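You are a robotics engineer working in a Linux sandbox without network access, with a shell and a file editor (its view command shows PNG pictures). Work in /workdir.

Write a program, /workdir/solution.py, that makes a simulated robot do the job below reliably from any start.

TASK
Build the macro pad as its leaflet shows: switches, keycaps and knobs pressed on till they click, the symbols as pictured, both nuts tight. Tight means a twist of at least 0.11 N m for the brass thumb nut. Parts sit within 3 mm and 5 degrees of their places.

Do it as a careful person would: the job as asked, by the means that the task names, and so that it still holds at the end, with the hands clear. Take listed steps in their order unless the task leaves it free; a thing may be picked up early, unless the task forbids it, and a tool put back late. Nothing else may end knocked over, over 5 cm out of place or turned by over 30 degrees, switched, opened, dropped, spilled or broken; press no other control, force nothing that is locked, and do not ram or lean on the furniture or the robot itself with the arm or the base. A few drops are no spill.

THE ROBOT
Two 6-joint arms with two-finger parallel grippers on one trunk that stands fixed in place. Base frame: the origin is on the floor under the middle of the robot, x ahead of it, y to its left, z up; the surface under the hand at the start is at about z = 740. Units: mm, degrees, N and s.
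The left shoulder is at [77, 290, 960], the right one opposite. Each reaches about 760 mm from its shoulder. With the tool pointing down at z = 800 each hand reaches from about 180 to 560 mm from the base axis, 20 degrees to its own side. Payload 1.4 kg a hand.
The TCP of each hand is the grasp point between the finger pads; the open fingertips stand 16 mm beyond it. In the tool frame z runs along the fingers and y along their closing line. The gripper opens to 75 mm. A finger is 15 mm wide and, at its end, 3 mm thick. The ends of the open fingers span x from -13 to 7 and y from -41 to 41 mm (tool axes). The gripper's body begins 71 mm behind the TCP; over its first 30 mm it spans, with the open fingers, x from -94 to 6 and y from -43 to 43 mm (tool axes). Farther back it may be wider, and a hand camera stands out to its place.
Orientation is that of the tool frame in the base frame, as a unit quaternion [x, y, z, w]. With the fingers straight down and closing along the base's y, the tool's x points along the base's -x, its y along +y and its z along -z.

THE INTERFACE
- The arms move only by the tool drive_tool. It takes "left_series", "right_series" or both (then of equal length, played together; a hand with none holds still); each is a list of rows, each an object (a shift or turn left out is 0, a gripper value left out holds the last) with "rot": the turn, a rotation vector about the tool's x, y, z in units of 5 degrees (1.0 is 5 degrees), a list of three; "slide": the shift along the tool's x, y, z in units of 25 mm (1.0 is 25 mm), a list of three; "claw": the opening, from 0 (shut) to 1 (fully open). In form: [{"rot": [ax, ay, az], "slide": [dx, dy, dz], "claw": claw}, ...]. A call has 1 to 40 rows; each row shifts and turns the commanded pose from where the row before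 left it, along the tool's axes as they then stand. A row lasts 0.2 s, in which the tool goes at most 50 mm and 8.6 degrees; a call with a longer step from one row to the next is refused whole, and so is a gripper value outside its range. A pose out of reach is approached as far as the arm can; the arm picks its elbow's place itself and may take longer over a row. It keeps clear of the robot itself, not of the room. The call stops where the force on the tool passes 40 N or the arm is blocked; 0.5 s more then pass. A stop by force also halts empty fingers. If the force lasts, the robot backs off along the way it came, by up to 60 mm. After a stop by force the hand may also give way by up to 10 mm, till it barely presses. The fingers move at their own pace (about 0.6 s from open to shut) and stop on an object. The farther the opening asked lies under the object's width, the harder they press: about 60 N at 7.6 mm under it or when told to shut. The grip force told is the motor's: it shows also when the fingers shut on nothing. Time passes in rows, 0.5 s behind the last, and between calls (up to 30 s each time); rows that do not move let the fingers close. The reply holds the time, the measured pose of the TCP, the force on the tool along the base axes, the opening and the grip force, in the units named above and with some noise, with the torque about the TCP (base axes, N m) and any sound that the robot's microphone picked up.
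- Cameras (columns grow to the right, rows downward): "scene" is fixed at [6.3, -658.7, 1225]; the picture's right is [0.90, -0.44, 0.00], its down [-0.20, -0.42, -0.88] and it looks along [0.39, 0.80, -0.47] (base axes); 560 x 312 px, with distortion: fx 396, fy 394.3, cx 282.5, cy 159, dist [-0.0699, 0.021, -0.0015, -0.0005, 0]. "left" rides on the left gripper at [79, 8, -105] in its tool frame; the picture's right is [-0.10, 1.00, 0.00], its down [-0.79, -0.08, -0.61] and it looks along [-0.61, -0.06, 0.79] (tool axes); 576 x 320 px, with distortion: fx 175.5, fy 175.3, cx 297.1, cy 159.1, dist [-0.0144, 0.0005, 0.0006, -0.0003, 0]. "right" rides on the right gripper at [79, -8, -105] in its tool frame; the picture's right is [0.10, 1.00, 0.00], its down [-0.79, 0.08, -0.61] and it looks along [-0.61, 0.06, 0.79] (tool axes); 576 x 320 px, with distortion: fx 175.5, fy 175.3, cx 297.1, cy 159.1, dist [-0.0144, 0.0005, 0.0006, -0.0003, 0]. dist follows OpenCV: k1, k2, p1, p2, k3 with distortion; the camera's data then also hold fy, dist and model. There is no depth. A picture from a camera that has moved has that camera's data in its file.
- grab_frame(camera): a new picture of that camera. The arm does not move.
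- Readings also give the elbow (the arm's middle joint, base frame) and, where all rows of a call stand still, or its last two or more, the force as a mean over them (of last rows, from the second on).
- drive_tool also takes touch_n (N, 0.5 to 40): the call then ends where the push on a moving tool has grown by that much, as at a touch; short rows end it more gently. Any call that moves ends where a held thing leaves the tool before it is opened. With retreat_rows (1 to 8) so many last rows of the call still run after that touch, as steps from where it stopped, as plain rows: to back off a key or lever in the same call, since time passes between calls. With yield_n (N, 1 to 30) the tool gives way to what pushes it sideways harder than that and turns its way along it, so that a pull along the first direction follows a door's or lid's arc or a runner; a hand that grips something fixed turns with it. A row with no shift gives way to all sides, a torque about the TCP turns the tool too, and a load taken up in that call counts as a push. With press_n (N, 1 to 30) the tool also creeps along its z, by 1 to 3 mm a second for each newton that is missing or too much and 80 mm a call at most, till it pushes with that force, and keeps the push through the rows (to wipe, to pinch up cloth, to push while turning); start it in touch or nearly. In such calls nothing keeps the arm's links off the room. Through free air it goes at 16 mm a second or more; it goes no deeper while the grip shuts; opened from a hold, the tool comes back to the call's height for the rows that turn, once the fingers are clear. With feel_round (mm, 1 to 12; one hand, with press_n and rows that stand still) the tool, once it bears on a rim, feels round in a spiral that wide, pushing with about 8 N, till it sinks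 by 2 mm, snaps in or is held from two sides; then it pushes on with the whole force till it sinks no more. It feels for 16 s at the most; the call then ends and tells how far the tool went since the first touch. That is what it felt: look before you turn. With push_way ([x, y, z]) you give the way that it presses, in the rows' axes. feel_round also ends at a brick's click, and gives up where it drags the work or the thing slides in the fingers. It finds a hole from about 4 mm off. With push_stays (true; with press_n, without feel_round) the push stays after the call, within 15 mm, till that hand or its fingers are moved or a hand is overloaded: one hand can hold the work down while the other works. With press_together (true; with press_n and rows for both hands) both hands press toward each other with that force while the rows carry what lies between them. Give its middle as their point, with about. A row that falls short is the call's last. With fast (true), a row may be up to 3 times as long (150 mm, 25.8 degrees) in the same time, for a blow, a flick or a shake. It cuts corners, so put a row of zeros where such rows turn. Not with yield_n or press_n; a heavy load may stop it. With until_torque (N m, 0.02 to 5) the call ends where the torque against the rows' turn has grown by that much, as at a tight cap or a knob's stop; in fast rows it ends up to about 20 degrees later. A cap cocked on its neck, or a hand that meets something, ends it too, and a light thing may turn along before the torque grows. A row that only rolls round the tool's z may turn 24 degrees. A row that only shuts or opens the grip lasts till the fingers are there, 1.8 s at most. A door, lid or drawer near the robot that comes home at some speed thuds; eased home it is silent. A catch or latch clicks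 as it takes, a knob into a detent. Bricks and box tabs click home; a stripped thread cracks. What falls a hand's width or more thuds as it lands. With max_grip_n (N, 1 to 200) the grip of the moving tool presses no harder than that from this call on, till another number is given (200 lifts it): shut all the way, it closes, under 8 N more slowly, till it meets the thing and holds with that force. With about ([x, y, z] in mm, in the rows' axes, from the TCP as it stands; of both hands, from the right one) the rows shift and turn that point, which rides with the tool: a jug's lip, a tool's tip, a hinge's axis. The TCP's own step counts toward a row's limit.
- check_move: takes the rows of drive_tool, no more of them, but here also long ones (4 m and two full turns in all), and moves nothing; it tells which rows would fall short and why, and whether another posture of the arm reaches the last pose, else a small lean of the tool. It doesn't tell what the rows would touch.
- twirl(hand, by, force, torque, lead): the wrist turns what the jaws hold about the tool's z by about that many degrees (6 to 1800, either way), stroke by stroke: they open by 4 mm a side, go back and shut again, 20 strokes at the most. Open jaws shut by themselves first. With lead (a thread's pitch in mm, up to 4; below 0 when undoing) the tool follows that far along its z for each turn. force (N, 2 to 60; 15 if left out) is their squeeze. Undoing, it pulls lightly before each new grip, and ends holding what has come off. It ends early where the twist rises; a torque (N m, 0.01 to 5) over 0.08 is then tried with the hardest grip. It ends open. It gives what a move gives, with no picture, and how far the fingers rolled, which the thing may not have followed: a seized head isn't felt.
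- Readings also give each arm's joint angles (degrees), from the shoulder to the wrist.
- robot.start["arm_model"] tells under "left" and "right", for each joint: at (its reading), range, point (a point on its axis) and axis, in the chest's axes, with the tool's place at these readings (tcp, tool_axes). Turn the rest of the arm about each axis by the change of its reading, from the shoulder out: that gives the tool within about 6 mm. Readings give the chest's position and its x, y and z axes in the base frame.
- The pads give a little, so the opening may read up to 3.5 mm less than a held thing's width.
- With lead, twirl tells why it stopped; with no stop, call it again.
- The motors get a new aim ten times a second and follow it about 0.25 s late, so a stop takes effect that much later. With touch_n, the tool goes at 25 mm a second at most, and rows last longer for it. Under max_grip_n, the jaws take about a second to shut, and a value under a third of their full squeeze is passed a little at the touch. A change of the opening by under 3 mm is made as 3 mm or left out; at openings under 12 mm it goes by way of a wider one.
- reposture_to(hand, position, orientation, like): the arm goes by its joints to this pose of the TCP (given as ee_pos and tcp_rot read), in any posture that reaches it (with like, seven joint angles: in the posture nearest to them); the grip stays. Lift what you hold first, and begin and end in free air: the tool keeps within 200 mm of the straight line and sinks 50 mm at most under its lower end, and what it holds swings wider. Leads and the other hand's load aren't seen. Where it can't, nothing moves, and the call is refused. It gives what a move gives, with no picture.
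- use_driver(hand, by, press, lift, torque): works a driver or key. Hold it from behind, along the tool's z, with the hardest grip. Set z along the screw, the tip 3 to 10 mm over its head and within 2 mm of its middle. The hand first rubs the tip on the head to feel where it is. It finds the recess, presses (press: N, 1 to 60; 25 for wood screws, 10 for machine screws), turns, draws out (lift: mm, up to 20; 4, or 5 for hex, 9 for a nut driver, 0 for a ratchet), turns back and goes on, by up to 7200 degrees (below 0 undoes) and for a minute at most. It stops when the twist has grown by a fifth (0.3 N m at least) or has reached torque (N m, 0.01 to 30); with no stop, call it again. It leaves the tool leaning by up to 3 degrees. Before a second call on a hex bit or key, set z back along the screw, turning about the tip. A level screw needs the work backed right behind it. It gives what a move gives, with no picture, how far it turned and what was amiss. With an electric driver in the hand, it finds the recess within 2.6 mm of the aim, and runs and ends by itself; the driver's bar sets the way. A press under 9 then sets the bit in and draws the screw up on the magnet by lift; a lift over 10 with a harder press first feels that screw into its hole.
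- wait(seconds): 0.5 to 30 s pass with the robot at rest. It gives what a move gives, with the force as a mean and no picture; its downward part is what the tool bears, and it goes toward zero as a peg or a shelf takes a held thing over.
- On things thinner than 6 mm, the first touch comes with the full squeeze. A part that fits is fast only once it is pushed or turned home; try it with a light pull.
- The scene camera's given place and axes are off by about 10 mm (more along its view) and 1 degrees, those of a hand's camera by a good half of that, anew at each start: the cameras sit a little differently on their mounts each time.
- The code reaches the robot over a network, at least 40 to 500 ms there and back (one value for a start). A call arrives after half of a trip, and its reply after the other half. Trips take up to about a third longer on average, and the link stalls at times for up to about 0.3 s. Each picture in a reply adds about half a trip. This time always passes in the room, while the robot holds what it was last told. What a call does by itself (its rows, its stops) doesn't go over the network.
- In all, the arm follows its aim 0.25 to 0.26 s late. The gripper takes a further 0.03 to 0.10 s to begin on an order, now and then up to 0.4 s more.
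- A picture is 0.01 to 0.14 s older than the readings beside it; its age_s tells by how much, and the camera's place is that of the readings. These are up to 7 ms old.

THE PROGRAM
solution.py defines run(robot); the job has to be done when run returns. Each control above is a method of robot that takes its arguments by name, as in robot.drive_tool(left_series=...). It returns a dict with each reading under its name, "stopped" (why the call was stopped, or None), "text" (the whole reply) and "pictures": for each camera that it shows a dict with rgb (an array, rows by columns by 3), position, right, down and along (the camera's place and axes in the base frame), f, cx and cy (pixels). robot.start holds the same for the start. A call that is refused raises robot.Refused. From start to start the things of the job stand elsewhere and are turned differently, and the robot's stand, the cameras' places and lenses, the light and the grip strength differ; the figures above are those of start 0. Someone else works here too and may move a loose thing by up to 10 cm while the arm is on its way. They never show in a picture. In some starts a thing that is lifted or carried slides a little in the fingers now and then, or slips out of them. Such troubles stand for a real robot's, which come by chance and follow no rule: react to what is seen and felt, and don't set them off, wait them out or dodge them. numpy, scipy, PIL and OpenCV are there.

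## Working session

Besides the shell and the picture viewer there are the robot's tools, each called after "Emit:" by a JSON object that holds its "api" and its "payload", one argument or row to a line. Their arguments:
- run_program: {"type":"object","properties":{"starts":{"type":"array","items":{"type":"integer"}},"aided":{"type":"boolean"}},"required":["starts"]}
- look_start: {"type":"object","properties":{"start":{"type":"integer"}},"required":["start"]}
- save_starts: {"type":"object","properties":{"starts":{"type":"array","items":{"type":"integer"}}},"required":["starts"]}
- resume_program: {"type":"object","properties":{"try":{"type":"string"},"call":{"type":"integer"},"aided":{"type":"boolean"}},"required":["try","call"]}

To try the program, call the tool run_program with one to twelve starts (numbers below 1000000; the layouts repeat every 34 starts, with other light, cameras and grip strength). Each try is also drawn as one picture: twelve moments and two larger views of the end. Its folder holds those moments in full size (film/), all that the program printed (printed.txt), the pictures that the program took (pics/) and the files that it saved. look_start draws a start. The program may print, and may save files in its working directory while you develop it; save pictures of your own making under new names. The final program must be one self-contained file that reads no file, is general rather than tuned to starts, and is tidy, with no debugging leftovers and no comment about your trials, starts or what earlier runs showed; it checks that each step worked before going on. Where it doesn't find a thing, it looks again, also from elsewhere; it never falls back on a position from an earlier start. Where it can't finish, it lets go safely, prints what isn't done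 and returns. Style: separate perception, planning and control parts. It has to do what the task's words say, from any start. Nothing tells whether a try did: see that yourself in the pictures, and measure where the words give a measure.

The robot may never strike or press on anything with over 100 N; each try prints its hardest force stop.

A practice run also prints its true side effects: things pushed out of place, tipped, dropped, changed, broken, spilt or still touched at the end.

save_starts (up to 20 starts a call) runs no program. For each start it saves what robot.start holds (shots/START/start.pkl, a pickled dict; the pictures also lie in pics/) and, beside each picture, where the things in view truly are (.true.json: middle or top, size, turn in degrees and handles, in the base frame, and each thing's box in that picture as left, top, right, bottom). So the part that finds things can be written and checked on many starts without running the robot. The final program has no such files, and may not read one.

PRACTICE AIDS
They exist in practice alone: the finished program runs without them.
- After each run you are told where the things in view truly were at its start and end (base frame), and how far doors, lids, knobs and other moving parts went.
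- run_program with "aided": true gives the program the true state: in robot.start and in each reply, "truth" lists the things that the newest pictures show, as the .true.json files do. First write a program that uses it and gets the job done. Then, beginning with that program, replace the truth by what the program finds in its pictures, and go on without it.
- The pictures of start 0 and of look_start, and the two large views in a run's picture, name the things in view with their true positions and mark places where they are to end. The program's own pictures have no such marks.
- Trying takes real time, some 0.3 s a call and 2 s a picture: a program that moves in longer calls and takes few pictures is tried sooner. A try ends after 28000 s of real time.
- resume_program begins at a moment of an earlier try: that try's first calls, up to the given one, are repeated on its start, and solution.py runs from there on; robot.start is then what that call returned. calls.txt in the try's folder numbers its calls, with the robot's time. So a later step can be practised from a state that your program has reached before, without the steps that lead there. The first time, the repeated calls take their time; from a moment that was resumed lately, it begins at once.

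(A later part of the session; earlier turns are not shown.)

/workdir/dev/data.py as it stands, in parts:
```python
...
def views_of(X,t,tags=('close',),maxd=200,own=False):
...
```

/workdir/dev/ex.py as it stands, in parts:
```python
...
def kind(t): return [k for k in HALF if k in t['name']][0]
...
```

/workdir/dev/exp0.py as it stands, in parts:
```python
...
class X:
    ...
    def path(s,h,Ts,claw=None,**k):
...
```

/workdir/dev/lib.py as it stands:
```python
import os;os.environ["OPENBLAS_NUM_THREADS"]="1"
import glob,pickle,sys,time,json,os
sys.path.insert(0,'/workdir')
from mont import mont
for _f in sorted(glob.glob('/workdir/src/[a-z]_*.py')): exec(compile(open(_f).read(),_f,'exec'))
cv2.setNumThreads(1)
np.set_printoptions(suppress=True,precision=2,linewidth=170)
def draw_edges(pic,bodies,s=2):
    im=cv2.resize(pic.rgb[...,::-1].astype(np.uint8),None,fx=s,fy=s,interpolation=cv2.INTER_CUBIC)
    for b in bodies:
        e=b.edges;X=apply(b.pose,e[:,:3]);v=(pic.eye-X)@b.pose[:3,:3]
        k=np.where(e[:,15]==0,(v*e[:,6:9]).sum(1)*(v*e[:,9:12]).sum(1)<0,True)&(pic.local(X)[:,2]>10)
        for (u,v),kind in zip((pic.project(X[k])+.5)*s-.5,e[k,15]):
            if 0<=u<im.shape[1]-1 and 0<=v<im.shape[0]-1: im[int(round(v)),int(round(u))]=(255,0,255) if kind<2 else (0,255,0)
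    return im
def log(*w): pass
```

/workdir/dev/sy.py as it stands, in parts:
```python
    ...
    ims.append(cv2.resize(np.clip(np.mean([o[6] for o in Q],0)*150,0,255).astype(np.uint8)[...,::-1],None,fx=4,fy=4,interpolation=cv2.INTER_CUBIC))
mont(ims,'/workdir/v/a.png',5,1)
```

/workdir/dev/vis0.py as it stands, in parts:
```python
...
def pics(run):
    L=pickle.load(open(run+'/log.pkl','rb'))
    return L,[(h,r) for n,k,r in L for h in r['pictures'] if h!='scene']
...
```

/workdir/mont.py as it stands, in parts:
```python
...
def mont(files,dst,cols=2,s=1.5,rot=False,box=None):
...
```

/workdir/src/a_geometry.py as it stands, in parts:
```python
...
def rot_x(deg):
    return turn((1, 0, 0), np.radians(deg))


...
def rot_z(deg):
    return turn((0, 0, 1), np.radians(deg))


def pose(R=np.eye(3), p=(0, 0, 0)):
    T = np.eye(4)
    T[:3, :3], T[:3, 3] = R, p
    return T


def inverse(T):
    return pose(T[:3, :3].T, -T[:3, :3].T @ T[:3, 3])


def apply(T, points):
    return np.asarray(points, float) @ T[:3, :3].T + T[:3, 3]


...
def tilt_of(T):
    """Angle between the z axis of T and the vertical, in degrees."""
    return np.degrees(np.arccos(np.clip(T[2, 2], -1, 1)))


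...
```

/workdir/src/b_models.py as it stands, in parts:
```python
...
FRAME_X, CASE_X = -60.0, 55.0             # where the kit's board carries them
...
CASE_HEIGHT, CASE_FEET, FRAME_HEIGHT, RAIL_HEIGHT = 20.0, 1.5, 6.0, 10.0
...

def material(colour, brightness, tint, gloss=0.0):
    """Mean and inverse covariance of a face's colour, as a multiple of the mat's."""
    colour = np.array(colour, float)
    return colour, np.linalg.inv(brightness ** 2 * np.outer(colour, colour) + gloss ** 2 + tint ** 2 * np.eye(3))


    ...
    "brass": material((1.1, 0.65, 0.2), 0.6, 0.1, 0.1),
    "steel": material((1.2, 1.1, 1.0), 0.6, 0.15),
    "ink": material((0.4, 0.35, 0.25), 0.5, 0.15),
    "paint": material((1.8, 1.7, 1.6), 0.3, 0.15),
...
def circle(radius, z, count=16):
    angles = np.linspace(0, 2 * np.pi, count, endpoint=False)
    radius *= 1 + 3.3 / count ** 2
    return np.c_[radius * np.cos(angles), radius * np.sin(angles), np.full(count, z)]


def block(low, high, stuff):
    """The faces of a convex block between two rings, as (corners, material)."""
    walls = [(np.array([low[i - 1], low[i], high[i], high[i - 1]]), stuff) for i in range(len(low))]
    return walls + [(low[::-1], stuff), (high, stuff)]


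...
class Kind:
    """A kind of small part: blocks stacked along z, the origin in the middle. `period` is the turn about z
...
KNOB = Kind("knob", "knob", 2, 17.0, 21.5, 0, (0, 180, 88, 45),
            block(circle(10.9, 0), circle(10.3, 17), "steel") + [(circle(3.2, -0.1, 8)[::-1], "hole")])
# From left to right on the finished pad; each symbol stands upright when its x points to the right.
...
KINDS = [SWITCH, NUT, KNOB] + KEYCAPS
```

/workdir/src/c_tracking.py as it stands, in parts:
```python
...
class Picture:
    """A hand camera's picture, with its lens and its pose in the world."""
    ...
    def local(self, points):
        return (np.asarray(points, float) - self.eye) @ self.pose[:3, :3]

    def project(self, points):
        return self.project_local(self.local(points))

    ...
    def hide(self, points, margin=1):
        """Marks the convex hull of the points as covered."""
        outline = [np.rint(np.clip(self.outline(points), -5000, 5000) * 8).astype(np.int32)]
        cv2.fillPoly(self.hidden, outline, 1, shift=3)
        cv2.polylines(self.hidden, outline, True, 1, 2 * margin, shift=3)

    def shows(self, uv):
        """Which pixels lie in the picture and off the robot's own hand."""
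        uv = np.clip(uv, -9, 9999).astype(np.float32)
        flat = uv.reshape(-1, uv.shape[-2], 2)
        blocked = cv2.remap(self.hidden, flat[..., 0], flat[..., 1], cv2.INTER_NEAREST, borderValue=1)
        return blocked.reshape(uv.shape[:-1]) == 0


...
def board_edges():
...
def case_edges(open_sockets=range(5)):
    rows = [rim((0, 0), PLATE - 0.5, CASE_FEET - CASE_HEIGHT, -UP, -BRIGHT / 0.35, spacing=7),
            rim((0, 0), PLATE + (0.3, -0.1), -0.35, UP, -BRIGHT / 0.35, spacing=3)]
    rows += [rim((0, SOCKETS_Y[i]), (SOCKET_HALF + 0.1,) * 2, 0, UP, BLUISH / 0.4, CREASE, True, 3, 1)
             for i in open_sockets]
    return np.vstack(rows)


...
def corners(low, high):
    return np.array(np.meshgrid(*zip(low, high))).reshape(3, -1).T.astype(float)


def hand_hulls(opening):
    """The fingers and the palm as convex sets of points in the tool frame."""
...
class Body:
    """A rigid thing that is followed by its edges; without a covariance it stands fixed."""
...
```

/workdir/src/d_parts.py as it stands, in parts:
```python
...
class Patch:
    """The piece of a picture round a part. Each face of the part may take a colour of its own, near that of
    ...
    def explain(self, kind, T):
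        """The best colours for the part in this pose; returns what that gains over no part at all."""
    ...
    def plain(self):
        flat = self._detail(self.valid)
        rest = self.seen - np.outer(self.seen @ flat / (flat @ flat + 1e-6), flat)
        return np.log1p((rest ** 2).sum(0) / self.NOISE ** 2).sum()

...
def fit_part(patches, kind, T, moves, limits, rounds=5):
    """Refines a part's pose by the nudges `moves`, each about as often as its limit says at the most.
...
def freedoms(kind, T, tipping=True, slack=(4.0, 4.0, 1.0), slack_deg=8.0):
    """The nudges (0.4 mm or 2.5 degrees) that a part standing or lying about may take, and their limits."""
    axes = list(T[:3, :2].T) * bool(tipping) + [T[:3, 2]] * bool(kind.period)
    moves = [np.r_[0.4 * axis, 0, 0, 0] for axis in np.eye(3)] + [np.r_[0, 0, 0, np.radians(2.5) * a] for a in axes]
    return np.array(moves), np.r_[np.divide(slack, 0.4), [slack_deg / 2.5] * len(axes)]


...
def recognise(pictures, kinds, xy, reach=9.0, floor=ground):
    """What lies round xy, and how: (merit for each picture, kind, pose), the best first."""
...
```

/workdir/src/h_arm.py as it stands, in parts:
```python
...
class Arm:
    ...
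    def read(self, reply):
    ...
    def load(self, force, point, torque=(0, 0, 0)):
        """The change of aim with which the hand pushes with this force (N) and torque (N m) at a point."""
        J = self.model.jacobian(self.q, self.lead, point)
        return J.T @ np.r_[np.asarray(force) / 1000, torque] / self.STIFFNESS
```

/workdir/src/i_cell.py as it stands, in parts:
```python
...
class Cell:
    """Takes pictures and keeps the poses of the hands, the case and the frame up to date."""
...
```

View /workdir/runs/033_start0/film.png

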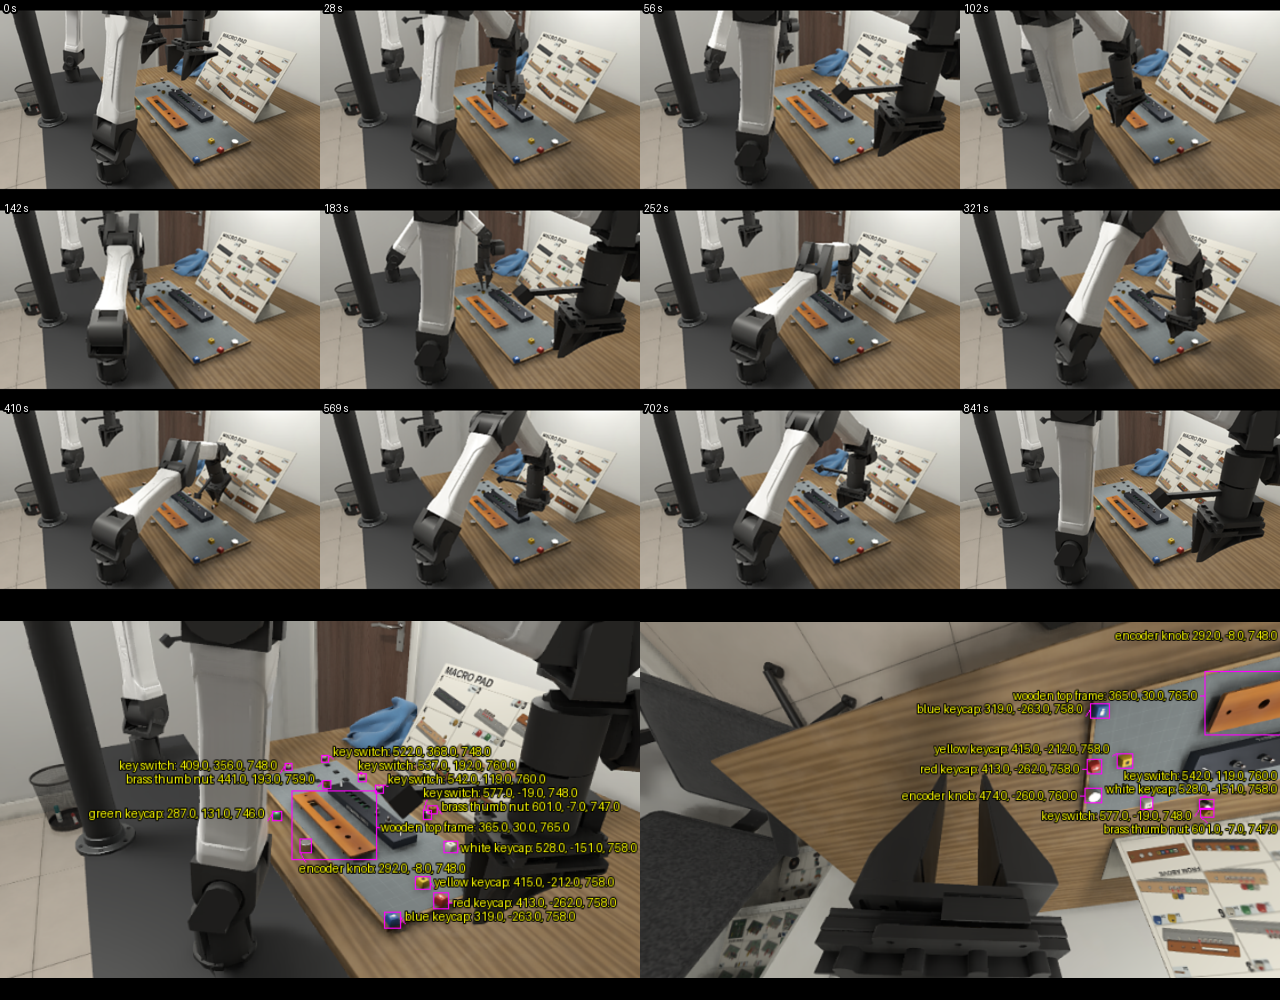

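```bash
cd /workdir; ls runs/033_start0/pics | sed -n '60,80p' | tr '\n' ' '; grep inspect runs/033_start0/log.txt | cut -c1-170
```

```text
073_right.png 076_right.json 076_right.png 078_right.json 078_right.png 081_right.json 081_right.png 084_right.json 084_right.png 086_right.json 086_right.png 090_right.json 090_right.png 094_left.json 094_left.png 097_left.json 097_left.png 099_left.json 099_left.png 102_left.json 102_left.png 64 inspect [-125.0 -37.5 -5.0] 3 42.9 knob [-128.2 -44.7 -0.7]y166t91 (#60 #62 #64) <knob [-133 -38 -4] y4 t0>
70 inspect [-140.0 100.0 -5.0] 3 640 green keycap [-138.1 101.8 -5.3]y-125t0 (#66 #68 #70) <green [-138 101 -6] y-126 t0>
77 inspect [17.5 162.5 7.0] 3 591 nut [16.3 163.1 6.8]y0t0 (#73 #75 #77) <nut [16 163 7] y86 t0>
81 inspect [112.5 160.0 7.0] 3 940 switch [112.2 162.1 8.3]y77t0 (#73 #79 #81) <sw [112 162 8] y-103 t0>
85 inspect [117.5 85.0 7.0] 3 927 switch [117.1 89.3 8.3]y81t0 (#75 #83 #85) <sw [117 89 8] y-9 t0>
93 inspect [150.0 10.0 -5.0] 3 -351 nut [150.0 4.0 -2.7]y120t45 (#88 #91 #93) <->
95 inspect [150.0 -45.0 -5.0] 3 853 switch [151.7 -49.2 -3.7]y49t77 (#91 #93 #95) <sw [152 -49 -4] y-131 t79>
101 inspect [102.5 -180.0 7.0] 3 777 white keycap [103.3 -180.7 6.2]y97t0 (#97 #99 #101) <white [103 -181 6] y97 t0>
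105 inspect [45.0 -282.5 7.0] 3 704 knob [49.1 -290.3 7.5]y0t0 (#97 #103 #105) <knob [49 -290 8] y-106 t0>
107 inspect [-12.5 -290.0 7.0] 3 885 red keycap [-11.8 -291.7 6.8]y-75t0 (#105 #103 #107) <red [-12 -292 6] y-76 t0>
111 inspect [-10.0 -240.0 7.0] 3 828 yellow keycap [-9.7 -241.7 6.4]y95t0 (#103 #109 #111) <yellow [-10 -242 6] y95 t0>
117 inspect [-107.5 -295.0 7.0] 3 634 blue keycap [-105.8 -292.8 6.9]y172t0 (#113 #115 #117) <blue [-106 -293 6] y172 t0>
124 inspect [-17.5 322.5 -5.0] 3 639 switch [-15.6 325.6 -3.2]y29t0 (#120 #122 #124) <sw [-16 326 -4] y29 t0>
128 inspect [100.0 335.0 -5.0] 3 631 switch [97.1 337.6 -3.5]y42t0 (#124 #126 #128) <sw [97 338 -4] y133 t0>
128 inspect [20.0 -297.5 7.0] 3 -13.9 knob [26.7 -291.4 11.0]y6t91 (#103 #105 #111) <knob [49 -290 8] y-106 t0>
131 inspect [175.0 -37.5 -5.0] 3 596 nut [175.3 -37.0 -5.0]y0t0 (#95 #93 #131) <nut [176 -37 -5] y82 t0>
135 inspect [-97.5 125.0 7.0] 3 224 knob [-97.7 115.4 13.4]y-141t47 (#70 #133 #135) <->
```

```bash
cd /workdir; ls runs/033_start0/pics | grep png | head -20 | tr '\n' ' '; grep grab runs/033_start0/calls.txt | head -20 | cut -d' ' -f1 | tr '\n' ' '; cat mont.py; grep -n "def topic" -A6 dev/ex*.py | head; cat runs/033_start0/pics/004_left.json 2>/dev/null | head -c 600
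```

```text
000_left.png 000_right.png 000_scene.png 004_left.png 006_left.png 009_left.png 013_right.png 015_right.png 017_right.png 020_right.png 023_right.png 025_right.png 028_right.png 030_right.png 035_left.png 037_left.png 040_left.png 042_left.png 045_left.png 047_left.png 3 5 7 10 12 14 16 18 20 22 24 27 29 31 33 35 37 39 41 43 import sys,cv2,numpy as np
def mont(files,dst,cols=2,s=1.5,rot=False,box=None):
    ims=[]
    for f in files:
        im=cv2.imread(f) if isinstance(f,str) else f
        if box: im=im[box[1]:box[3],box[0]:box[2]]
        if rot: im=im[::-1,::-1]
        im=cv2.resize(im,None,fx=s,fy=s,interpolation=cv2.INTER_CUBIC)
        if isinstance(f,str): cv2.putText(im,f.split('/')[-1][:-4],(3,14),0,0.5,(255,0,255),1)
        ims.append(im)
    h=max(i.shape[0] for i in ims);w=max(i.shape[1] for i in ims)
    ims=[np.pad(i,((0,h-i.shape[0]),(0,w-i.shape[1]),(0,0))) for i in ims]
    while len(ims)%cols: ims.append(ims[0]*0)
    cv2.imwrite(dst,np.vstack([np.hstack(ims[i:i+cols]) for i in range(0,len(ims),cols)]))
if __name__=='__main__':
    a=sys.argv
    mont(a[4:],'v/a.png',int(a[1]),float(a[2]),a[3]=='r')
{"position": [258.9, 113.7, 984.6], "right": [0.0763, 0.9966, 0.0325], "down": [0.6108, -0.0725, 0.7885], "along": [0.7882, -0.0402, -0.6142], "f": 175.5, "cx": 297.1, "cy": 159.1, "fy": 175.3, "dist": [-0.0144, 0.0005, 0.0006, -0.0003, 0], "model": "radial", "age_s": 0.112}
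```

```bash
cd /workdir; df -h . | tail -1; du -sh runs; cat > dev/rp.py <<'E'
from lib import *
def run_pics(run,S):
    d=glob.glob(f'/workdir/runs/{int(run):03d}_start{S}*')[0];M=[]
    with open(d+'/pics.pk','rb') as f:
        while 1:
            try: M.append(pickle.load(f))
            except EOFError: break
    F=sorted([f for f in glob.glob(d+'/pics/*.png') if not os.path.basename(f).startswith('000_')],key=lambda f:int(os.path.basename(f).split('_')[0]))
    F=F[len(F)-len(M):] if len(F)>=len(M) else F
    return {m['n']:dict(m,file=f) for m,f in zip(M,F)}
def pic(m):
    p=Picture.__new__(Picture);p.rgb=cv2.imread(m['file'])[...,::-1].astype(np.float32);p.height,p.width=p.rgb.shape[:2];p.K,p.dist=m['K'],m['dist'];p.hidden=np.zeros((p.height,p.width),np.uint8)
    p.pose=m['mount']
    for h in hand_hulls(m['opening']): p.hide(h)
    p.pose=m['pose'];p.n=m['n'];p.located=m['located'];assert m['hand'] in m['file'];return p
def crop(p,P,mm=17,size=150,label=''):
    uv=p.project(P);r=mm*p.K[0,0]/p.local(P)[2]
    u,v=np.meshgrid(np.linspace(-r,r,size)+uv[0],np.linspace(-r,r,size)+uv[1])
    im=cv2.remap(p.rgb.astype(np.uint8),u.astype(np.float32),v.astype(np.float32),cv2.INTER_CUBIC)[::-1,::-1,::-1].copy()
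    im=np.clip(im*min(2.5,110/np.median(p.rgb)),0,255).astype(np.uint8)
    cv2.putText(im,label or str(p.n),(2,10),0,0.35,(255,0,255),1);return im
def tip(m): return apply(m['pose']@inverse(m['mount']),(1.5,0,13))
if __name__=='__main__':
    # rp.py run start mode n...   mode: f (full, edges) | t (tip crop) | x,y,z (crop at a point)
    a=sys.argv;M=run_pics(a[1],a[2]);ims=[]
    N=[]
    for w in a[4:]: N+=[n for n in M if int(w.split('-')[0])<=n<=int(w.split('-')[-1])]
    for n in N:
        m=M[n];p=pic(m)
        if a[3]=='f':
            im=draw_edges(p,[Body(case_edges(),m['case']),Body(board_edges())],1)[::-1,::-1].copy();cv2.putText(im,str(n),(2,12),0,.45,(255,0,255),1);ims.append(im)
        elif a[3][0]=='t': ims.append(crop(p,tip(m),float(a[3][1:] or 30),200))
        else:
            v=list(map(float,a[3].split(',')));ims.append(crop(p,np.array(v[:3]),(v+[25])[3],200))
    mont(ims,'/workdir/v/a.png',2 if a[3]=='f' else min(6,len(ims)),1)
E
cd dev; python rp.py 33 0 f 145-147 156-158 170-172 181-183 305-307 | tail -3
```

```text
/dev/vda        252G  4.1G   78G   5% /
2.5G	runs
```

View /workdir/v/a.png

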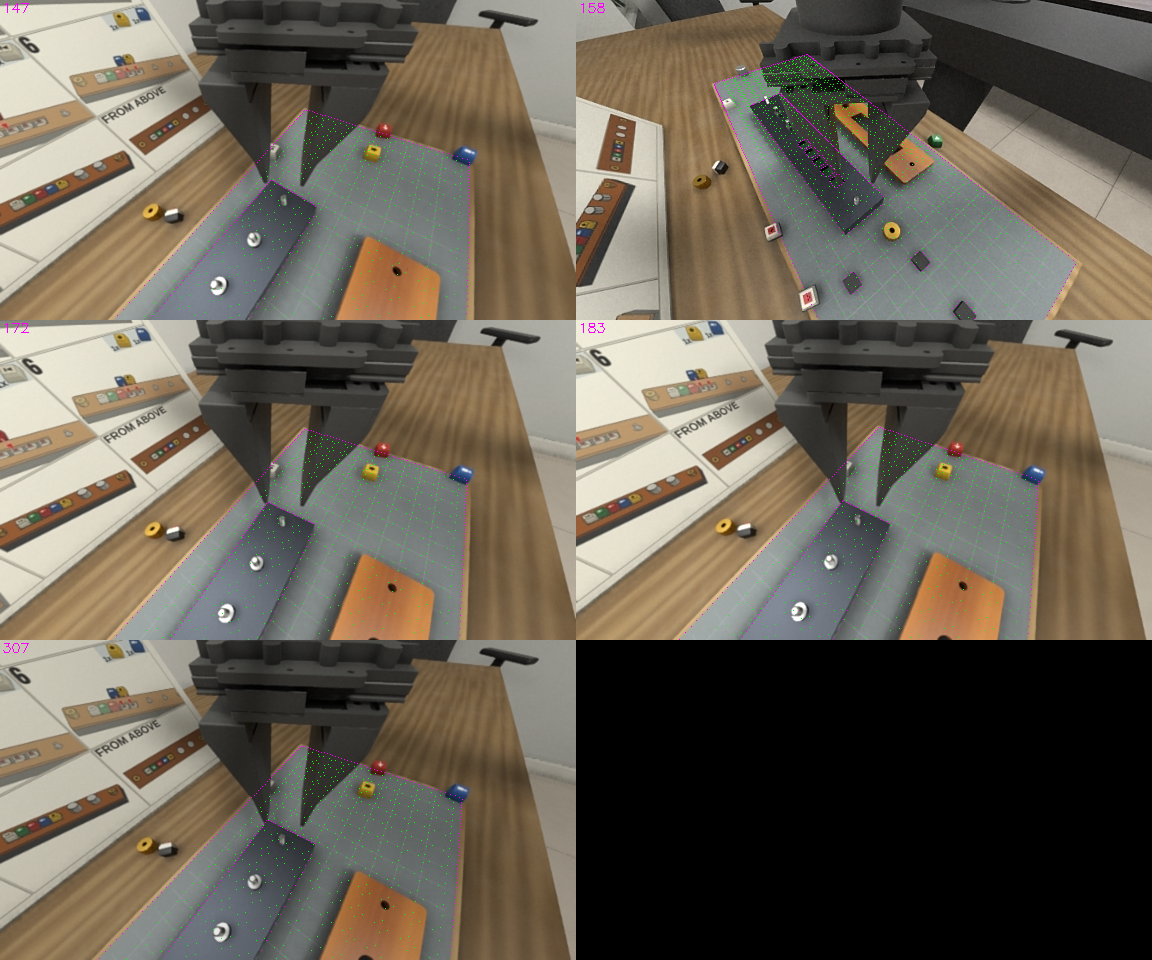

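```bash
cd /workdir/dev; cat > q.py <<'E'
from rp import *
for S in (0,10):
    M=run_pics(33,S)
    for n,m in M.items():
        if n>(133 if S==0 else 150) and n<(200 if S==0 else 270): print(n,m['hand'],round(m['opening']),apply(m['case'],[(0,y,0) for y in STUDS_Y])[:,:2].ravel().round(1),tip(m).round(1))
E
python q.py; grep -v "inspect\|locate 1" ../runs/033_start10/log.txt | cut -c1-160 | sed -n 5,32p
```

```text
135 right 20 [  55.1  118.2   55.2 -117.8] [-101.4  128.5   29.8]
139 right 24 [  55.1  118.2   55.2 -117.8] [  54.9 -116.7   44.2]
142 right 24 [  55.1  117.8   41.  -117.8] [  53.7 -117.4   27.4]
147 right 24 [  54.8  117.1   44.6 -118.7] [  41.2 -117.7   71. ]
151 left 24 [  55.4  117.1   44.5 -118.6] [ 54.3 116.7  43.2]
153 left 24 [  29.   121.2   44.3 -114.3] [ 54.7 116.6  27.3]
158 left 24 [  29.4  120.    44.4 -115.5] [ 28.4 118.6  71.4]
163 right 24 [  29.3  119.8   44.8 -115.7] [  43.9 -114.7   44.7]
167 right 24 [  29.4  119.    40.4 -116.8] [  44.7 -116.1   28.1]
172 right 24 [  28.3  119.3   43.3 -116.2] [  38.4 -116.4   73.4]
175 right 24 [  28.3  119.3   43.4 -116.2] [  41.3 -115.3   45.5]
178 right 24 [  28.4  120.5   38.7 -115.3] [  41.8 -116.2   28. ]
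183 right 24 [  28.   119.    40.5 -116.7] [  35.8 -116.9   71.3]
187 right 24 [  28.1  119.    40.5 -116.7] [  39.6 -116.6   44.1]
193 right 24 [  28.4  118.8   38.7 -116.9] [  40.6 -116.1   27.3]
198 right 24 [  28.1  118.8   40.3 -116.8] [  36.8 -116.8   72.1]
155 right 31 [  54.9  118.2   55.  -117.8] [ -4.1 -49.6  10.2]
164 right 31 [  54.9  118.2   55.  -117.8] [ -5.8 -50.9   7.8]
167 right 21 [  54.9  118.2   55.  -117.8] [ -4.2 -49.8  28.6]
170 right 21 [  54.9  118.2   55.  -117.8] [   0.2 -174.    32.3]
172 right 21 [  54.9  118.2   55.  -117.8] [  -1.4 -174.2   13.5]
180 right 24 [  54.9  118.1   55.  -117.9] [  53.9 -119.    45.6]
182 right 24 [  54.7  115.3   39.4 -120.2] [  54.8 -117.9   29.3]
187 right 24 [  55.1  116.6   42.4 -119.1] [  40.9 -118.3   68.6]
192 left 24 [  55.2  116.7   42.4 -119. ] [ 54.4 116.1  41.8]
195 left 24 [  32.3  119.3   42.3 -116.5] [ 55.  116.1  28.5]
200 left 24 [  37.   119.3   42.4 -116.7] [ 34.7 118.4  73.4]
204 right 24 [  37.   119.1   42.6 -116.9] [  42.8 -117.3   45.9]
207 right 24 [  37.   117.9   38.5 -118.1] [  43.2 -117.1   29.3]
212 right 24 [  37.2  118.9   42.4 -117. ] [  39.1 -116.9   72.5]
216 right 24 [  37.5  118.8   42.6 -117.1] [  42.5 -116.4   40. ]
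219 right 24 [  37.4  115.6   33.6 -120.4] [  43.6 -116.1   28.4]
224 right 24 [  36.7  113.9   37.8 -122.1] [  35.8 -117.8   73.6]
227 right 24 [  36.9  114.1   37.9 -121.9] [  36.1 -121.1   44.5]
235 right 24 [  37.   113.8   34.8 -122.2] [  39.3 -121.7   28.7]
240 right 24 [  37.3  114.5   37.5 -121.5] [  36.7 -122.    73.4]
243 right 24 [  37.1  114.4   37.8 -121.6] [  36.1 -120.9   42.5]
246 right 24 [  37.1  112.3   35.  -123.7] [  37.2 -121.7   29.1]
251 right 23 [  37.9  118.1   36.6 -117.9] [  34.9 -121.9   73.2]
255 left 24 [  37.1  118.5   36.4 -117.5] [ 38.5 119.   43.7]
257 left 24 [  34.9  117.8   36.4 -118.2] [ 36.  119.4  28.9]
262 left 24 [  36.5  118.6   36.5 -117.4] [ 31.3 119.5  73.7]
267 right 23 [  36.3  118.5   37.  -117.5] [  35.4 -115.4   42. ]
128 spots 
128 stock (knob [-2.7 -49.2 8.6]y0t0 green keycap [118.3 -57.6 6.3]y56t0 yellow keycap [127.0 -253.3 1.5]y60t51 red keycap [-46.8 -326.1 -5.2]y17t180 blue keyca
128 DONE finding the parts clock 391 real 255 cpu 67
128 plan move knob [-2.7 -49.2 8.6]y0t0 (right y-30 l0 o32 sq1 c0.0) [1.1 -173.9 21.6]y-135t180 
131 hover -29.8 -40.6 18.2 1.54 [-2.3 -50.9 8.6]y0t0 [0.9 -50.0 11.0]y161t87 #131 <knob [-4 -50 8] y-23 t0>
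131 TROUBLE the knob is not where it was 
138 spots 
138 plan move knob [-4.6 -49.9 8.6]y0t0 (right y105 l0 o32 sq1 c0.3) [0.4 -176.4 21.6]y105t180 
140 hover 293 318 363 11.2 [-4.1 -49.6 8.6]y0t0 [-4.7 -47.0 3.9]y0t0 #140 <knob [-4 -50 8] y-23 t0>
165 closed 20.8 21.9 [2.1 1.4 0.8][0.4 -0.4 -0.1] [1.7 0.0 14.9] wanted [1.5 0.0 13.0] <knob [-4 -50 8] y-23 t0> case[55.0 0.2]0.0
167    held 611 -1.85 
170    held 560 0.18 
175 put [-0.1 -175.7 8.2]y-180t0 [0.4 -0.6 0.4][-0.1 0.0 -0.2] <knob [-1 -175 13] y158 t1> case[54.9 0.2]0.0
177 plan drag 1 [17.0 -117.8 20.0] 0.78 right -30.0 10.0 
187 plan drag 0 [17.0 116.6 20.0] 0.76 left -120 0.00 
200 plan drag 1 [17.0 -116.7 20.0] 0.25 right -60.0 0.00 
212 plan drag 1 [17.0 -117.0 20.0] 0.14 right 120 0.00 
224 plan drag 1 [17.0 -122.1 20.0] 0.01 right 105 0.00 
240 plan drag 1 [17.0 -121.5 20.0] 0.15 right 90.0 0.00 
251 plan drag 0 [17.0 118.1 20.0] 0.05 left 60.0 0.00 
262 plan drag 1 [17.0 -117.4 20.0] 0.29 right 90.0 0.00 
276 plan drag 0 [17.0 118.1 19.9] 0.29 left 45.0 0.00 
289 plan drag 0 [17.0 118.5 19.9] 0.08 left 45.0 0.00 
301 plan drag 1 [17.0 -117.4 19.9] 0.19 right -60.0 0.00 
320 plan drag 1 [17.0 -117.6 19.9] 0.53 right 105 0.00 
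333 plan drag 0 [17.0 114.1 19.9] 0.26 left 60.0 0.00 
354 plan drag 0 [17.0 118.5 19.8] 0.34 left 15.0 0.00 
370 plan drag 0 [17.0 118.5 19.8] 0.35 left -60.0 0.00 
```

```bash
cd /workdir/dev; python rp.py 33 0 -133,-38,-4,30 60-64 && cp ../v/a.png ../v/b.png; python rp.py 33 0 -97,115,10,30 70 133 135; python -c "
import sys;sys.path.insert(0,'/workdir')
from mont import *
mont([cv2.imread('/workdir/v/b.png'),cv2.imread('/workdir/v/a.png')],'/workdir/v/a.png',2,1)"
```

```text
(no output)
```

View /workdir/v/a.png

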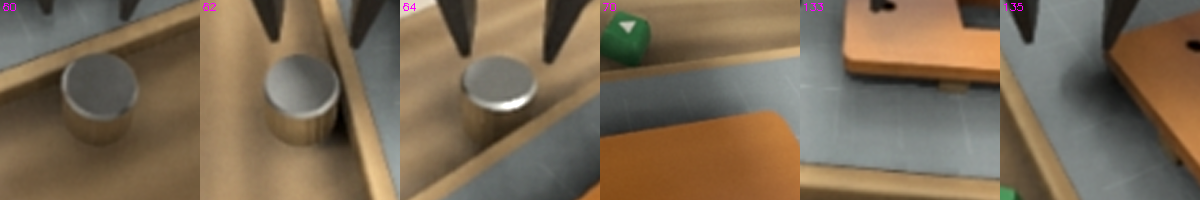

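```bash
cd /workdir/dev; cat > kn.py <<'E'
from rp import *
import data
def samples():
    out=[]
    for S in (0,10,26,32,17):
        M=run_pics(33,S)
        for n,m in M.items():
            if not m['located'] or m['hold'] is not None: continue
            for t in m['truth']:
                if 'knob' in t['name'] and np.linalg.norm(m['pose'][:3,3]-t['p'])<175:
                    p=pic(m);l=p.local(t['p'])
                    if l[2]>70 and (p.eye-t['p'])[2]>.55*np.linalg.norm(l) and p.shows(p.project(t['p']+corners((-10,)*3,(10,)*3))[None]).all(): out.append((S,p,t))
    for S in data.STARTS:
        X=data.load(S);T={}
        for d in X['D']:
            for t in d['truth']:
                if 'knob' in t['name']: T[tuple(np.round(t['p']/8))]=t
        for t in T.values():
            for p in data.views_of(X,t,maxd=175)[:3]: p.n=0;out.append((S,p,t))
    return out
if __name__=='__main__':
    D=samples();pickle.dump(D,open('/tmp/knobs.pk','wb'));print(len(D));ims=[]
    for S,p,t in D:
        T=pose(rot_z(t['yaw'])@rot_x(t['tilt']),t['p']+[0,0,.5]);g=fit_part([Patch(p,T[:3,3],19)],KNOB,T,*freedoms(KNOB,T,False,(1,1,.5)))[0] if t['tilt']%180==0 else 0
        ims.append(crop(p,t['p'],19,100,f"{S} t{t['tilt']} {g:.0f}"))
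    mont(ims[:96],'/workdir/v/a.png',12,1)
E
python kn.py
```

```text
106
```

View /workdir/v/a.png

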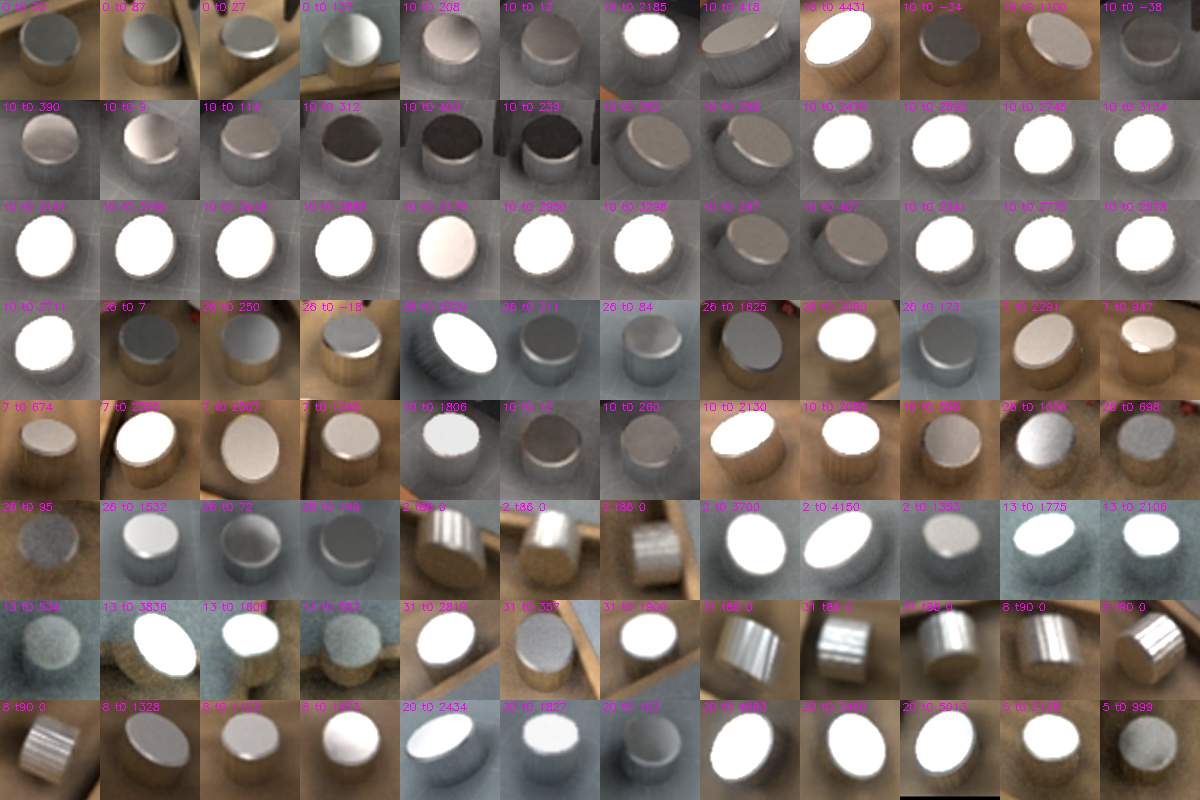

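```bash
cd /workdir/dev; cat > kn2.py <<'E'
from rp import *
D=[d for d in pickle.load(open('/tmp/knobs.pk','rb'))]
def make(r0=10.9,r1=10.4,c=1.0,h=17,side=(.85,.85,.8),sb=.4,wood=1.,top=(1.2,1.1,1.0),tb=.8,n=16,cb=.5):
    def mat(col,b,t,w=0):
        m,F=material(col,b,t);W=np.array([.3,-.1,-.45]);return m,np.linalg.inv(np.linalg.inv(F)+w*w*np.outer(W,W))
    MATERIALS['side']=mat(side,sb,.1,wood);MATERIALS['top']=mat(top,tb,.1,.3*wood);MATERIALS['cham']=mat((1.4,1.3,1.2),cb,.15,.5*wood)
    a=block(circle(r0,0,n),circle(r1,h-c,n),'side');b=block(circle(r1,h-c,n),circle(r1-c,h,n),'cham')
    return Kind("knob","knob",2,17.0,21.5,0,(0,180,88,45),a[:-2]+[(a[-2][0],'top')]+b[:-2]+[(b[-1][0],'top'),(circle(3.2,-0.1,8)[::-1],'hole')])
U=[(Patch(p,t['p'],19),pose(p=t['p']+[0,0,.5])) for S,p,t in D if t['tilt']==0]
def gains(k,sel=None):
    R=[fit_part([P],k,T,*freedoms(k,T,False,(1,1,.5)),3) for P,T in ([U[i] for i in sel] if sel is not None else U)];return np.array([r[0] for r in R])
if __name__=='__main__':
    g0=gains(KNOB);sel=np.argsort(g0)[:30];print(g0[sel].round())
    for kw in [{},dict(c=.7),dict(c=1.4),dict(r1=10.7),dict(r1=10.1),dict(r0=10.5),dict(h=17.5),dict(h=16.5),dict(side=(.7,.7,.65)),dict(sb=.6),dict(wood=1.5),dict(tb=1.2),dict(top=(.9,.85,.8),tb=1.2),dict(n=12),dict(cb=.8)]:
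        g=gains(make(**kw),sel);print(kw,g.mean().round(),np.sort(g)[:6].round())
E
python kn2.py
```

```text
[-38. -34. -18.   3.   9.  12.  13.  13.  19.  29.  68.  76.  85.  94. 100. 110. 113. 122. 145. 177. 211. 214. 239. 254. 254. 254. 295. 301. 318. 329.]
{} 394.0 [157. 204. 236. 245. 256. 281.]
{'c': 0.7} 398.0 [179. 194. 225. 253. 265. 274.]
{'c': 1.4} 363.0 [132. 184. 222. 227. 237. 238.]
{'r1': 10.7} 401.0 [174. 190. 194. 272. 274. 283.]
{'r1': 10.1} 366.0 [145. 189. 209. 214. 256. 268.]
{'r0': 10.5} 392.0 [159. 203. 238. 247. 268. 276.]
{'h': 17.5} 391.0 [154. 185. 223. 247. 249. 257.]
{'h': 16.5} 395.0 [158. 205. 241. 242. 259. 270.]
{'side': (0.7, 0.7, 0.65)} 403.0 [164. 185. 255. 258. 294. 294.]
{'sb': 0.6} 401.0 [160. 204. 245. 251. 284. 297.]
{'wood': 1.5} 393.0 [158. 204. 241. 249. 260. 286.]
{'tb': 1.2} 398.0 [166. 208. 231. 251. 268. 295.]
{'top': (0.9, 0.85, 0.8), 'tb': 1.2} 405.0 [173. 215. 241. 257. 285. 299.]
{'n': 12} 373.0 [151. 188. 210. 226. 228. 256.]
{'cb': 0.8} 400.0 [161. 206. 249. 250. 264. 291.]
```

```bash
cd /workdir; python - <<'E'
import re
p='src/b_models.py';s=open(p).read()
s=s.replace('''def material(colour, brightness, tint, gloss=0.0):
    """Mean and inverse covariance of a face's colour, as a multiple of the mat's."""
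    colour = np.array(colour, float)
    return colour, np.linalg.inv(brightness ** 2 * np.outer(colour, colour) + gloss ** 2 + tint ** 2 * np.eye(3))
''','''def material(colour, brightness, tint, gloss=0.0, mirror=0.0):
    """Mean and inverse covariance of a face's colour, as a multiple of the mat's. A mirror may show the wood."""
    colour, wood = np.array(colour, float), mirror * np.array([0.3, -0.1, -0.45])
    varies = brightness ** 2 * np.outer(colour, colour) + np.outer(wood, wood) + gloss ** 2 + tint ** 2 * np.eye(3)
    return colour, np.linalg.inv(varies)
''')
s=s.replace('''    "steel": material((1.2, 1.1, 1.0), 0.6, 0.15),
''','''    "steel wall": material((0.75, 0.75, 0.7), 0.6, 0.1, mirror=1.0),
    "steel rim": material((1.4, 1.3, 1.2), 0.7, 0.15, mirror=0.5),
    "steel": material((1.0, 0.93, 0.87), 1.1, 0.1, mirror=0.4),
''')
s=s.replace('''def block(low, high, stuff):
    """The faces of a convex block between two rings, as (corners, material)."""
    walls = [(np.array([low[i - 1], low[i], high[i], high[i - 1]]), stuff) for i in range(len(low))]
    return walls + [(low[::-1], stuff), (high, stuff)]
''','''def walls(low, high, stuff):
    """The faces between two rings, as (corners, material)."""
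    return [(np.array([low[i - 1], low[i], high[i], high[i - 1]]), stuff) for i in range(len(low))]


def block(low, high, stuff):
    return walls(low, high, stuff) + [(low[::-1], stuff), (high, stuff)]
''')
s=s.replace('''            block(circle(10.9, 0), circle(10.3, 17), "steel") + [(circle(3.2, -0.1, 8)[::-1], "hole")])''',
'''            walls(circle(10.8, 0), circle(10.6, 16.1), "steel wall") + walls(circle(10.6, 16.1), circle(9.7, 17), "steel rim")
            + [(circle(9.7, 17), "steel"), (circle(10.8, 0)[::-1], "steel wall"), (circle(3.2, -0.1, 8)[::-1], "hole")])''')
open(p,'w').write(s)
E
cd dev; cat > ins.py <<'E'
from rp import *
import re
class J: pass
def one(a):
    run,S,line=a;M=run_pics(run,S);m=re.match(r'\d+ inspect \[(.*?)\].*\((#.*?)\) (.*)',line)
    xy=np.array(list(map(float,m[1].split())));V=[pic(M[int(n)]) for n in re.findall(r'#(\d+)',m[2])]
    c=Cell.__new__(Cell);c.case=Body(0,M[V[0].n]['case']);c.frame=Body(0,pose(p=(FRAME_X,0,RAIL_HEIGHT)))
    t0=time.process_time();merit,kind,T=recognise(V,KINDS,xy,9.,c.floor)[0];dt=time.process_time()-t0
    P=[Patch(p,T[:3,3],19) for p in V];g=[p.explain(kind,T)[0] for p in P]
    tr=[t for v in V for t in M[v.n]['truth'] if kind.name in t['name'] and np.linalg.norm(t['p']-T[:3,3])<4]
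    return bool(tr),f"{S} {xy[:2]} {merit:.0f} {kind.name} {T[:3,3].round()} t{tilt_of(T):.0f} g{np.round(g)} r{np.round([a/p.plain() for a,p in zip(g,P)],2)} {m[3]} {dt:.1f}s",merit,kind.name
if __name__=='__main__':
    from multiprocessing import Pool
    A=[(sys.argv[1],S,l) for S in sys.argv[2:] for l in open(glob.glob(f'/workdir/runs/{int(sys.argv[1]):03d}_start{S}/log.txt')[0]) if ' inspect ' in l]
    R=Pool(2).map(one,A)
    for ok,t,m,k in R:
        if (ok and (m<450 or k=='knob')) or (not ok and (m>40 or '<->' not in t)): print('T' if ok else 'F',t)
    print(len(R),sum(r[0] for r in R))
E
time python ins.py 33 0 10 26 32
```

```text
T 0 [-125.   -37.5] 413 knob [-133.  -38.   -4.] t0 g[428. 462. 375.] r[0.24 0.18 0.24] <knob [-133 -38 -4] y4 t0> 6.4s
T 0 [  45.  -282.5] 1056 knob [  49. -290.    8.] t0 g[2116.  268.  799.] r[0.51 0.1  0.49] <knob [49 -290 8] y-106 t0> 7.8s
F 0 [  20.  -297.5] -16 knob [  11. -301.   -1.] t90 g[375. 193. 131.] r[0.15 0.09 0.06] <knob [49 -290 8] y-106 t0> 5.0s
F 0 [-97.5 125. ] 311 knob [-90. 127.  12.] t86 g[219. 186. 284.] r[0.05 0.1  0.14] <-> 8.3s
T 10 [  0.  -47.5] 936 knob [ -3. -49.   8.] t0 g[ 353.  126. 2433.] r[0.2 0.1 0.6] <knob [-4 -50 8] y-23 t0> 5.2s
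T 10 [-157.5 -267.5] 2207 knob [-160. -266.   -3.] t0 g[4959. 1297.  344.] r[0.65 0.36 0.36] <knob [-161 -266 -4] y-105 t0> 10.4s
T 10 [-162.5 -107.5] 335 nut [-161. -107.   -5.] t0 g[477. 370. 155.] r[0.16 0.28 0.14] <nut [-162 -107 -5] y-118 t0> 2.8s
T 10 [-82.5 332.5] 282 nut [-83. 330.  -5.] t180 g[234. 393. 252.] r[0.15 0.28 0.11] <nut [-83 331 -5] y23 t180> 3.5s
T 10 [ -2.3 -50.9] 387 knob [ -4. -50.   8.] t0 g[535. 235. 396.] r[0.28 0.13 0.23] <knob [-4 -50 8] y-23 t0> 5.3s
F 26 [132.5 -20. ] 675 knob [126. -20.  -4.] t0 g[ 359. 1457.  474.] r[0.18 0.29 0.17] <white [128 -21 2] y-54 t50> 6.8s
T 26 [-147.5  230. ] 335 nut [-149.  230.   -5.] t0 g[436. 393. 220.] r[0.28 0.23 0.2 ] <nut [-149 230 -5] y87 t0> 2.6s
T 26 [-142.5  112.5] 404 knob [-144.  109.   -4.] t0 g[258. 505. 485.] r[0.21 0.26 0.36] <knob [-144 109 -4] y43 t0> 6.0s
T 26 [-135.   -12.5] 184 nut [-133.  -12.   -3.] t91 g[310. 112. 181.] r[0.15 0.06 0.07] <nut [-134 -12 -4] y93 t90> 3.0s
T 26 [  27.5 -240. ] 2187 knob [  24. -247.    9.] t0 g[5756.  504.  346.] r[0.7  0.37 0.31] <knob [23 -247 8] y22 t0> 8.3s
F 26 [-87.5 -52.5] 1388 knob [-98. -54.  15.] t52 g[1031.  153.  120.] r[0.15 0.07 0.05] <-> 9.7s
F 26 [-92.5  97.5] 325 knob [-96. 100.  11.] t87 g[523. 607.  93.] r[0.18 0.18 0.06] <-> 8.0s
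F 26 [-97.5 127.5] 220 knob [-95. 122.  10.] t91 g[593. 110. 189.] r[0.22 0.06 0.11] <-> 9.0s
F 26 [ 87.5 -27.5] 64 knob [ 93. -19.  16.] t46 g[  3. 439.  92.] r[0.   0.14 0.05] <-> 7.1s
F 26 [ 51.1 110.2] 111 knob [ 51. 110.  31.] t90 g[428.  15. 156.] r[0.27 0.01 0.07] <-> 4.2s
F 26 [ 53.6 110.2] 95 knob [ 54. 110.  32.] t91 g[391.  28. 176.] r[0.22 0.02 0.08] <-> 5.1s
F 26 [ 52.2 126.1] 192 knob [ 57. 129.  28.] t0 g[231. 363.  67.] r[0.12 0.13 0.04] <-> 4.3s
F 26 [ -55.3 -131.3] 151 knob [ -49. -132.   31.] t48 g[171. 140. 113.] r[0.14 0.08 0.05] <-> 3.7s
F 26 [-69.   -2.2] 1427 knob [-62.   7.  24.] t91 g[1014. 2520.  745.] r[0.23 0.36 0.26] <wooden top frame [-60 0 13] y-90 t0> 14.6s
F 26 [-67.1  17.7] 793 knob [-66.  11.  27.] t89 g[1689.  215.  608.] r[0.36 0.04 0.2 ] <wooden top frame [-60 0 13] y-90 t0> 11.9s
F 26 [-68.3  44.9] 1138 knob [-67.  53.  27.] t91 g[ 867. 2001.  669.] r[0.24 0.21 0.24] <-> 7.3s
F 26 [-68.6  18.1] 834 knob [-65.  11.  26.] t88 g[1608.  257.  720.] r[0.35 0.05 0.25] <wooden top frame [-60 0 13] y-90 t0> 10.6s
F 26 [-68.7  74. ] 919 knob [-66.  76.  27.] t87 g[1615. 1364.  237.] r[0.3 0.2 0.1] <-> 7.4s
F 26 [-69.3  78.6] 1449 knob [-63.  79.  29.] t47 g[ 520. 1513. 2142.] r[0.09 0.22 0.42] <-> 21.4s
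F 26 [-67.8  85.8] 674 nut [-63.  83.  24.] t91 g[ 374. 1004. 1339.] r[0.06 0.17 0.28] <-> 13.2s
F 26 [-68.9  86.8] 666 nut [-63.  83.  24.] t91 g[ 396. 1002. 1343.] r[0.07 0.17 0.29] <-> 13.3s
F 26 [-68.2  88.7] 733 nut [-65.  82.  25.] t49 g[ 153.  965. 1731.] r[0.02 0.16 0.35] <-> 12.3s
F 26 [  -7.5 -305. ] 111 blue keycap [  -9. -314.   -1.] t50 g[132.  39. 297.] r[0.04 0.02 0.13] <blue [-8 -318 -3] y107 t104> 3.5s
T 26 [  17.5 -257.5] 1879 knob [  23. -248.    9.] t0 g[ 320. 5054.  202.] r[0.29 0.61 0.15] <knob [23 -247 8] y22 t0> 10.3s
F 26 [ 72.5 277.5] 238 knob [ 78. 278.  16.] t45 g[467. 214. 113.] r[0.13 0.08 0.12] <-> 10.5s
F 26 [-137.5   97.5] -131 switch [-136.  102.   -5.] t104 g[ -11.  -66. -168.] r[-0.01 -0.02 -0.07] <knob [-144 109 -4] y43 t0> 4.5s
F 26 [ 22.5 127.5] 462 knob [ 19. 121.  14.] t47 g[735. 449.  99.] r[0.2  0.21 0.05] <-> 9.1s
F 26 [102.5 277.5] 164 knob [ 97. 283.  13.] t42 g[94. 93. 62.] r[0.03 0.09 0.05] <-> 9.6s
F 26 [-145.  210.] -205 nut [-148.  220.   -4.] t92 g[   3. -120. -116.] r[ 0.   -0.07 -0.03] <nut [-149 230 -5] y87 t0> 6.7s
T 26 [  32.5 -247.5] 2197 knob [  23. -246.    9.] t0 g[ 635.  210. 5766.] r[0.45 0.18 0.7 ] <knob [23 -247 8] y22 t0> 8.7s
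F 26 [ 17.5 102.5] 368 knob [22. 95. 11.] t88 g[1019.  407.  -24.] r[ 0.29  0.24 -0.03] <-> 8.1s
77 44
real	4m17.026s
user	8m13.438s
sys	0m1.132s
```

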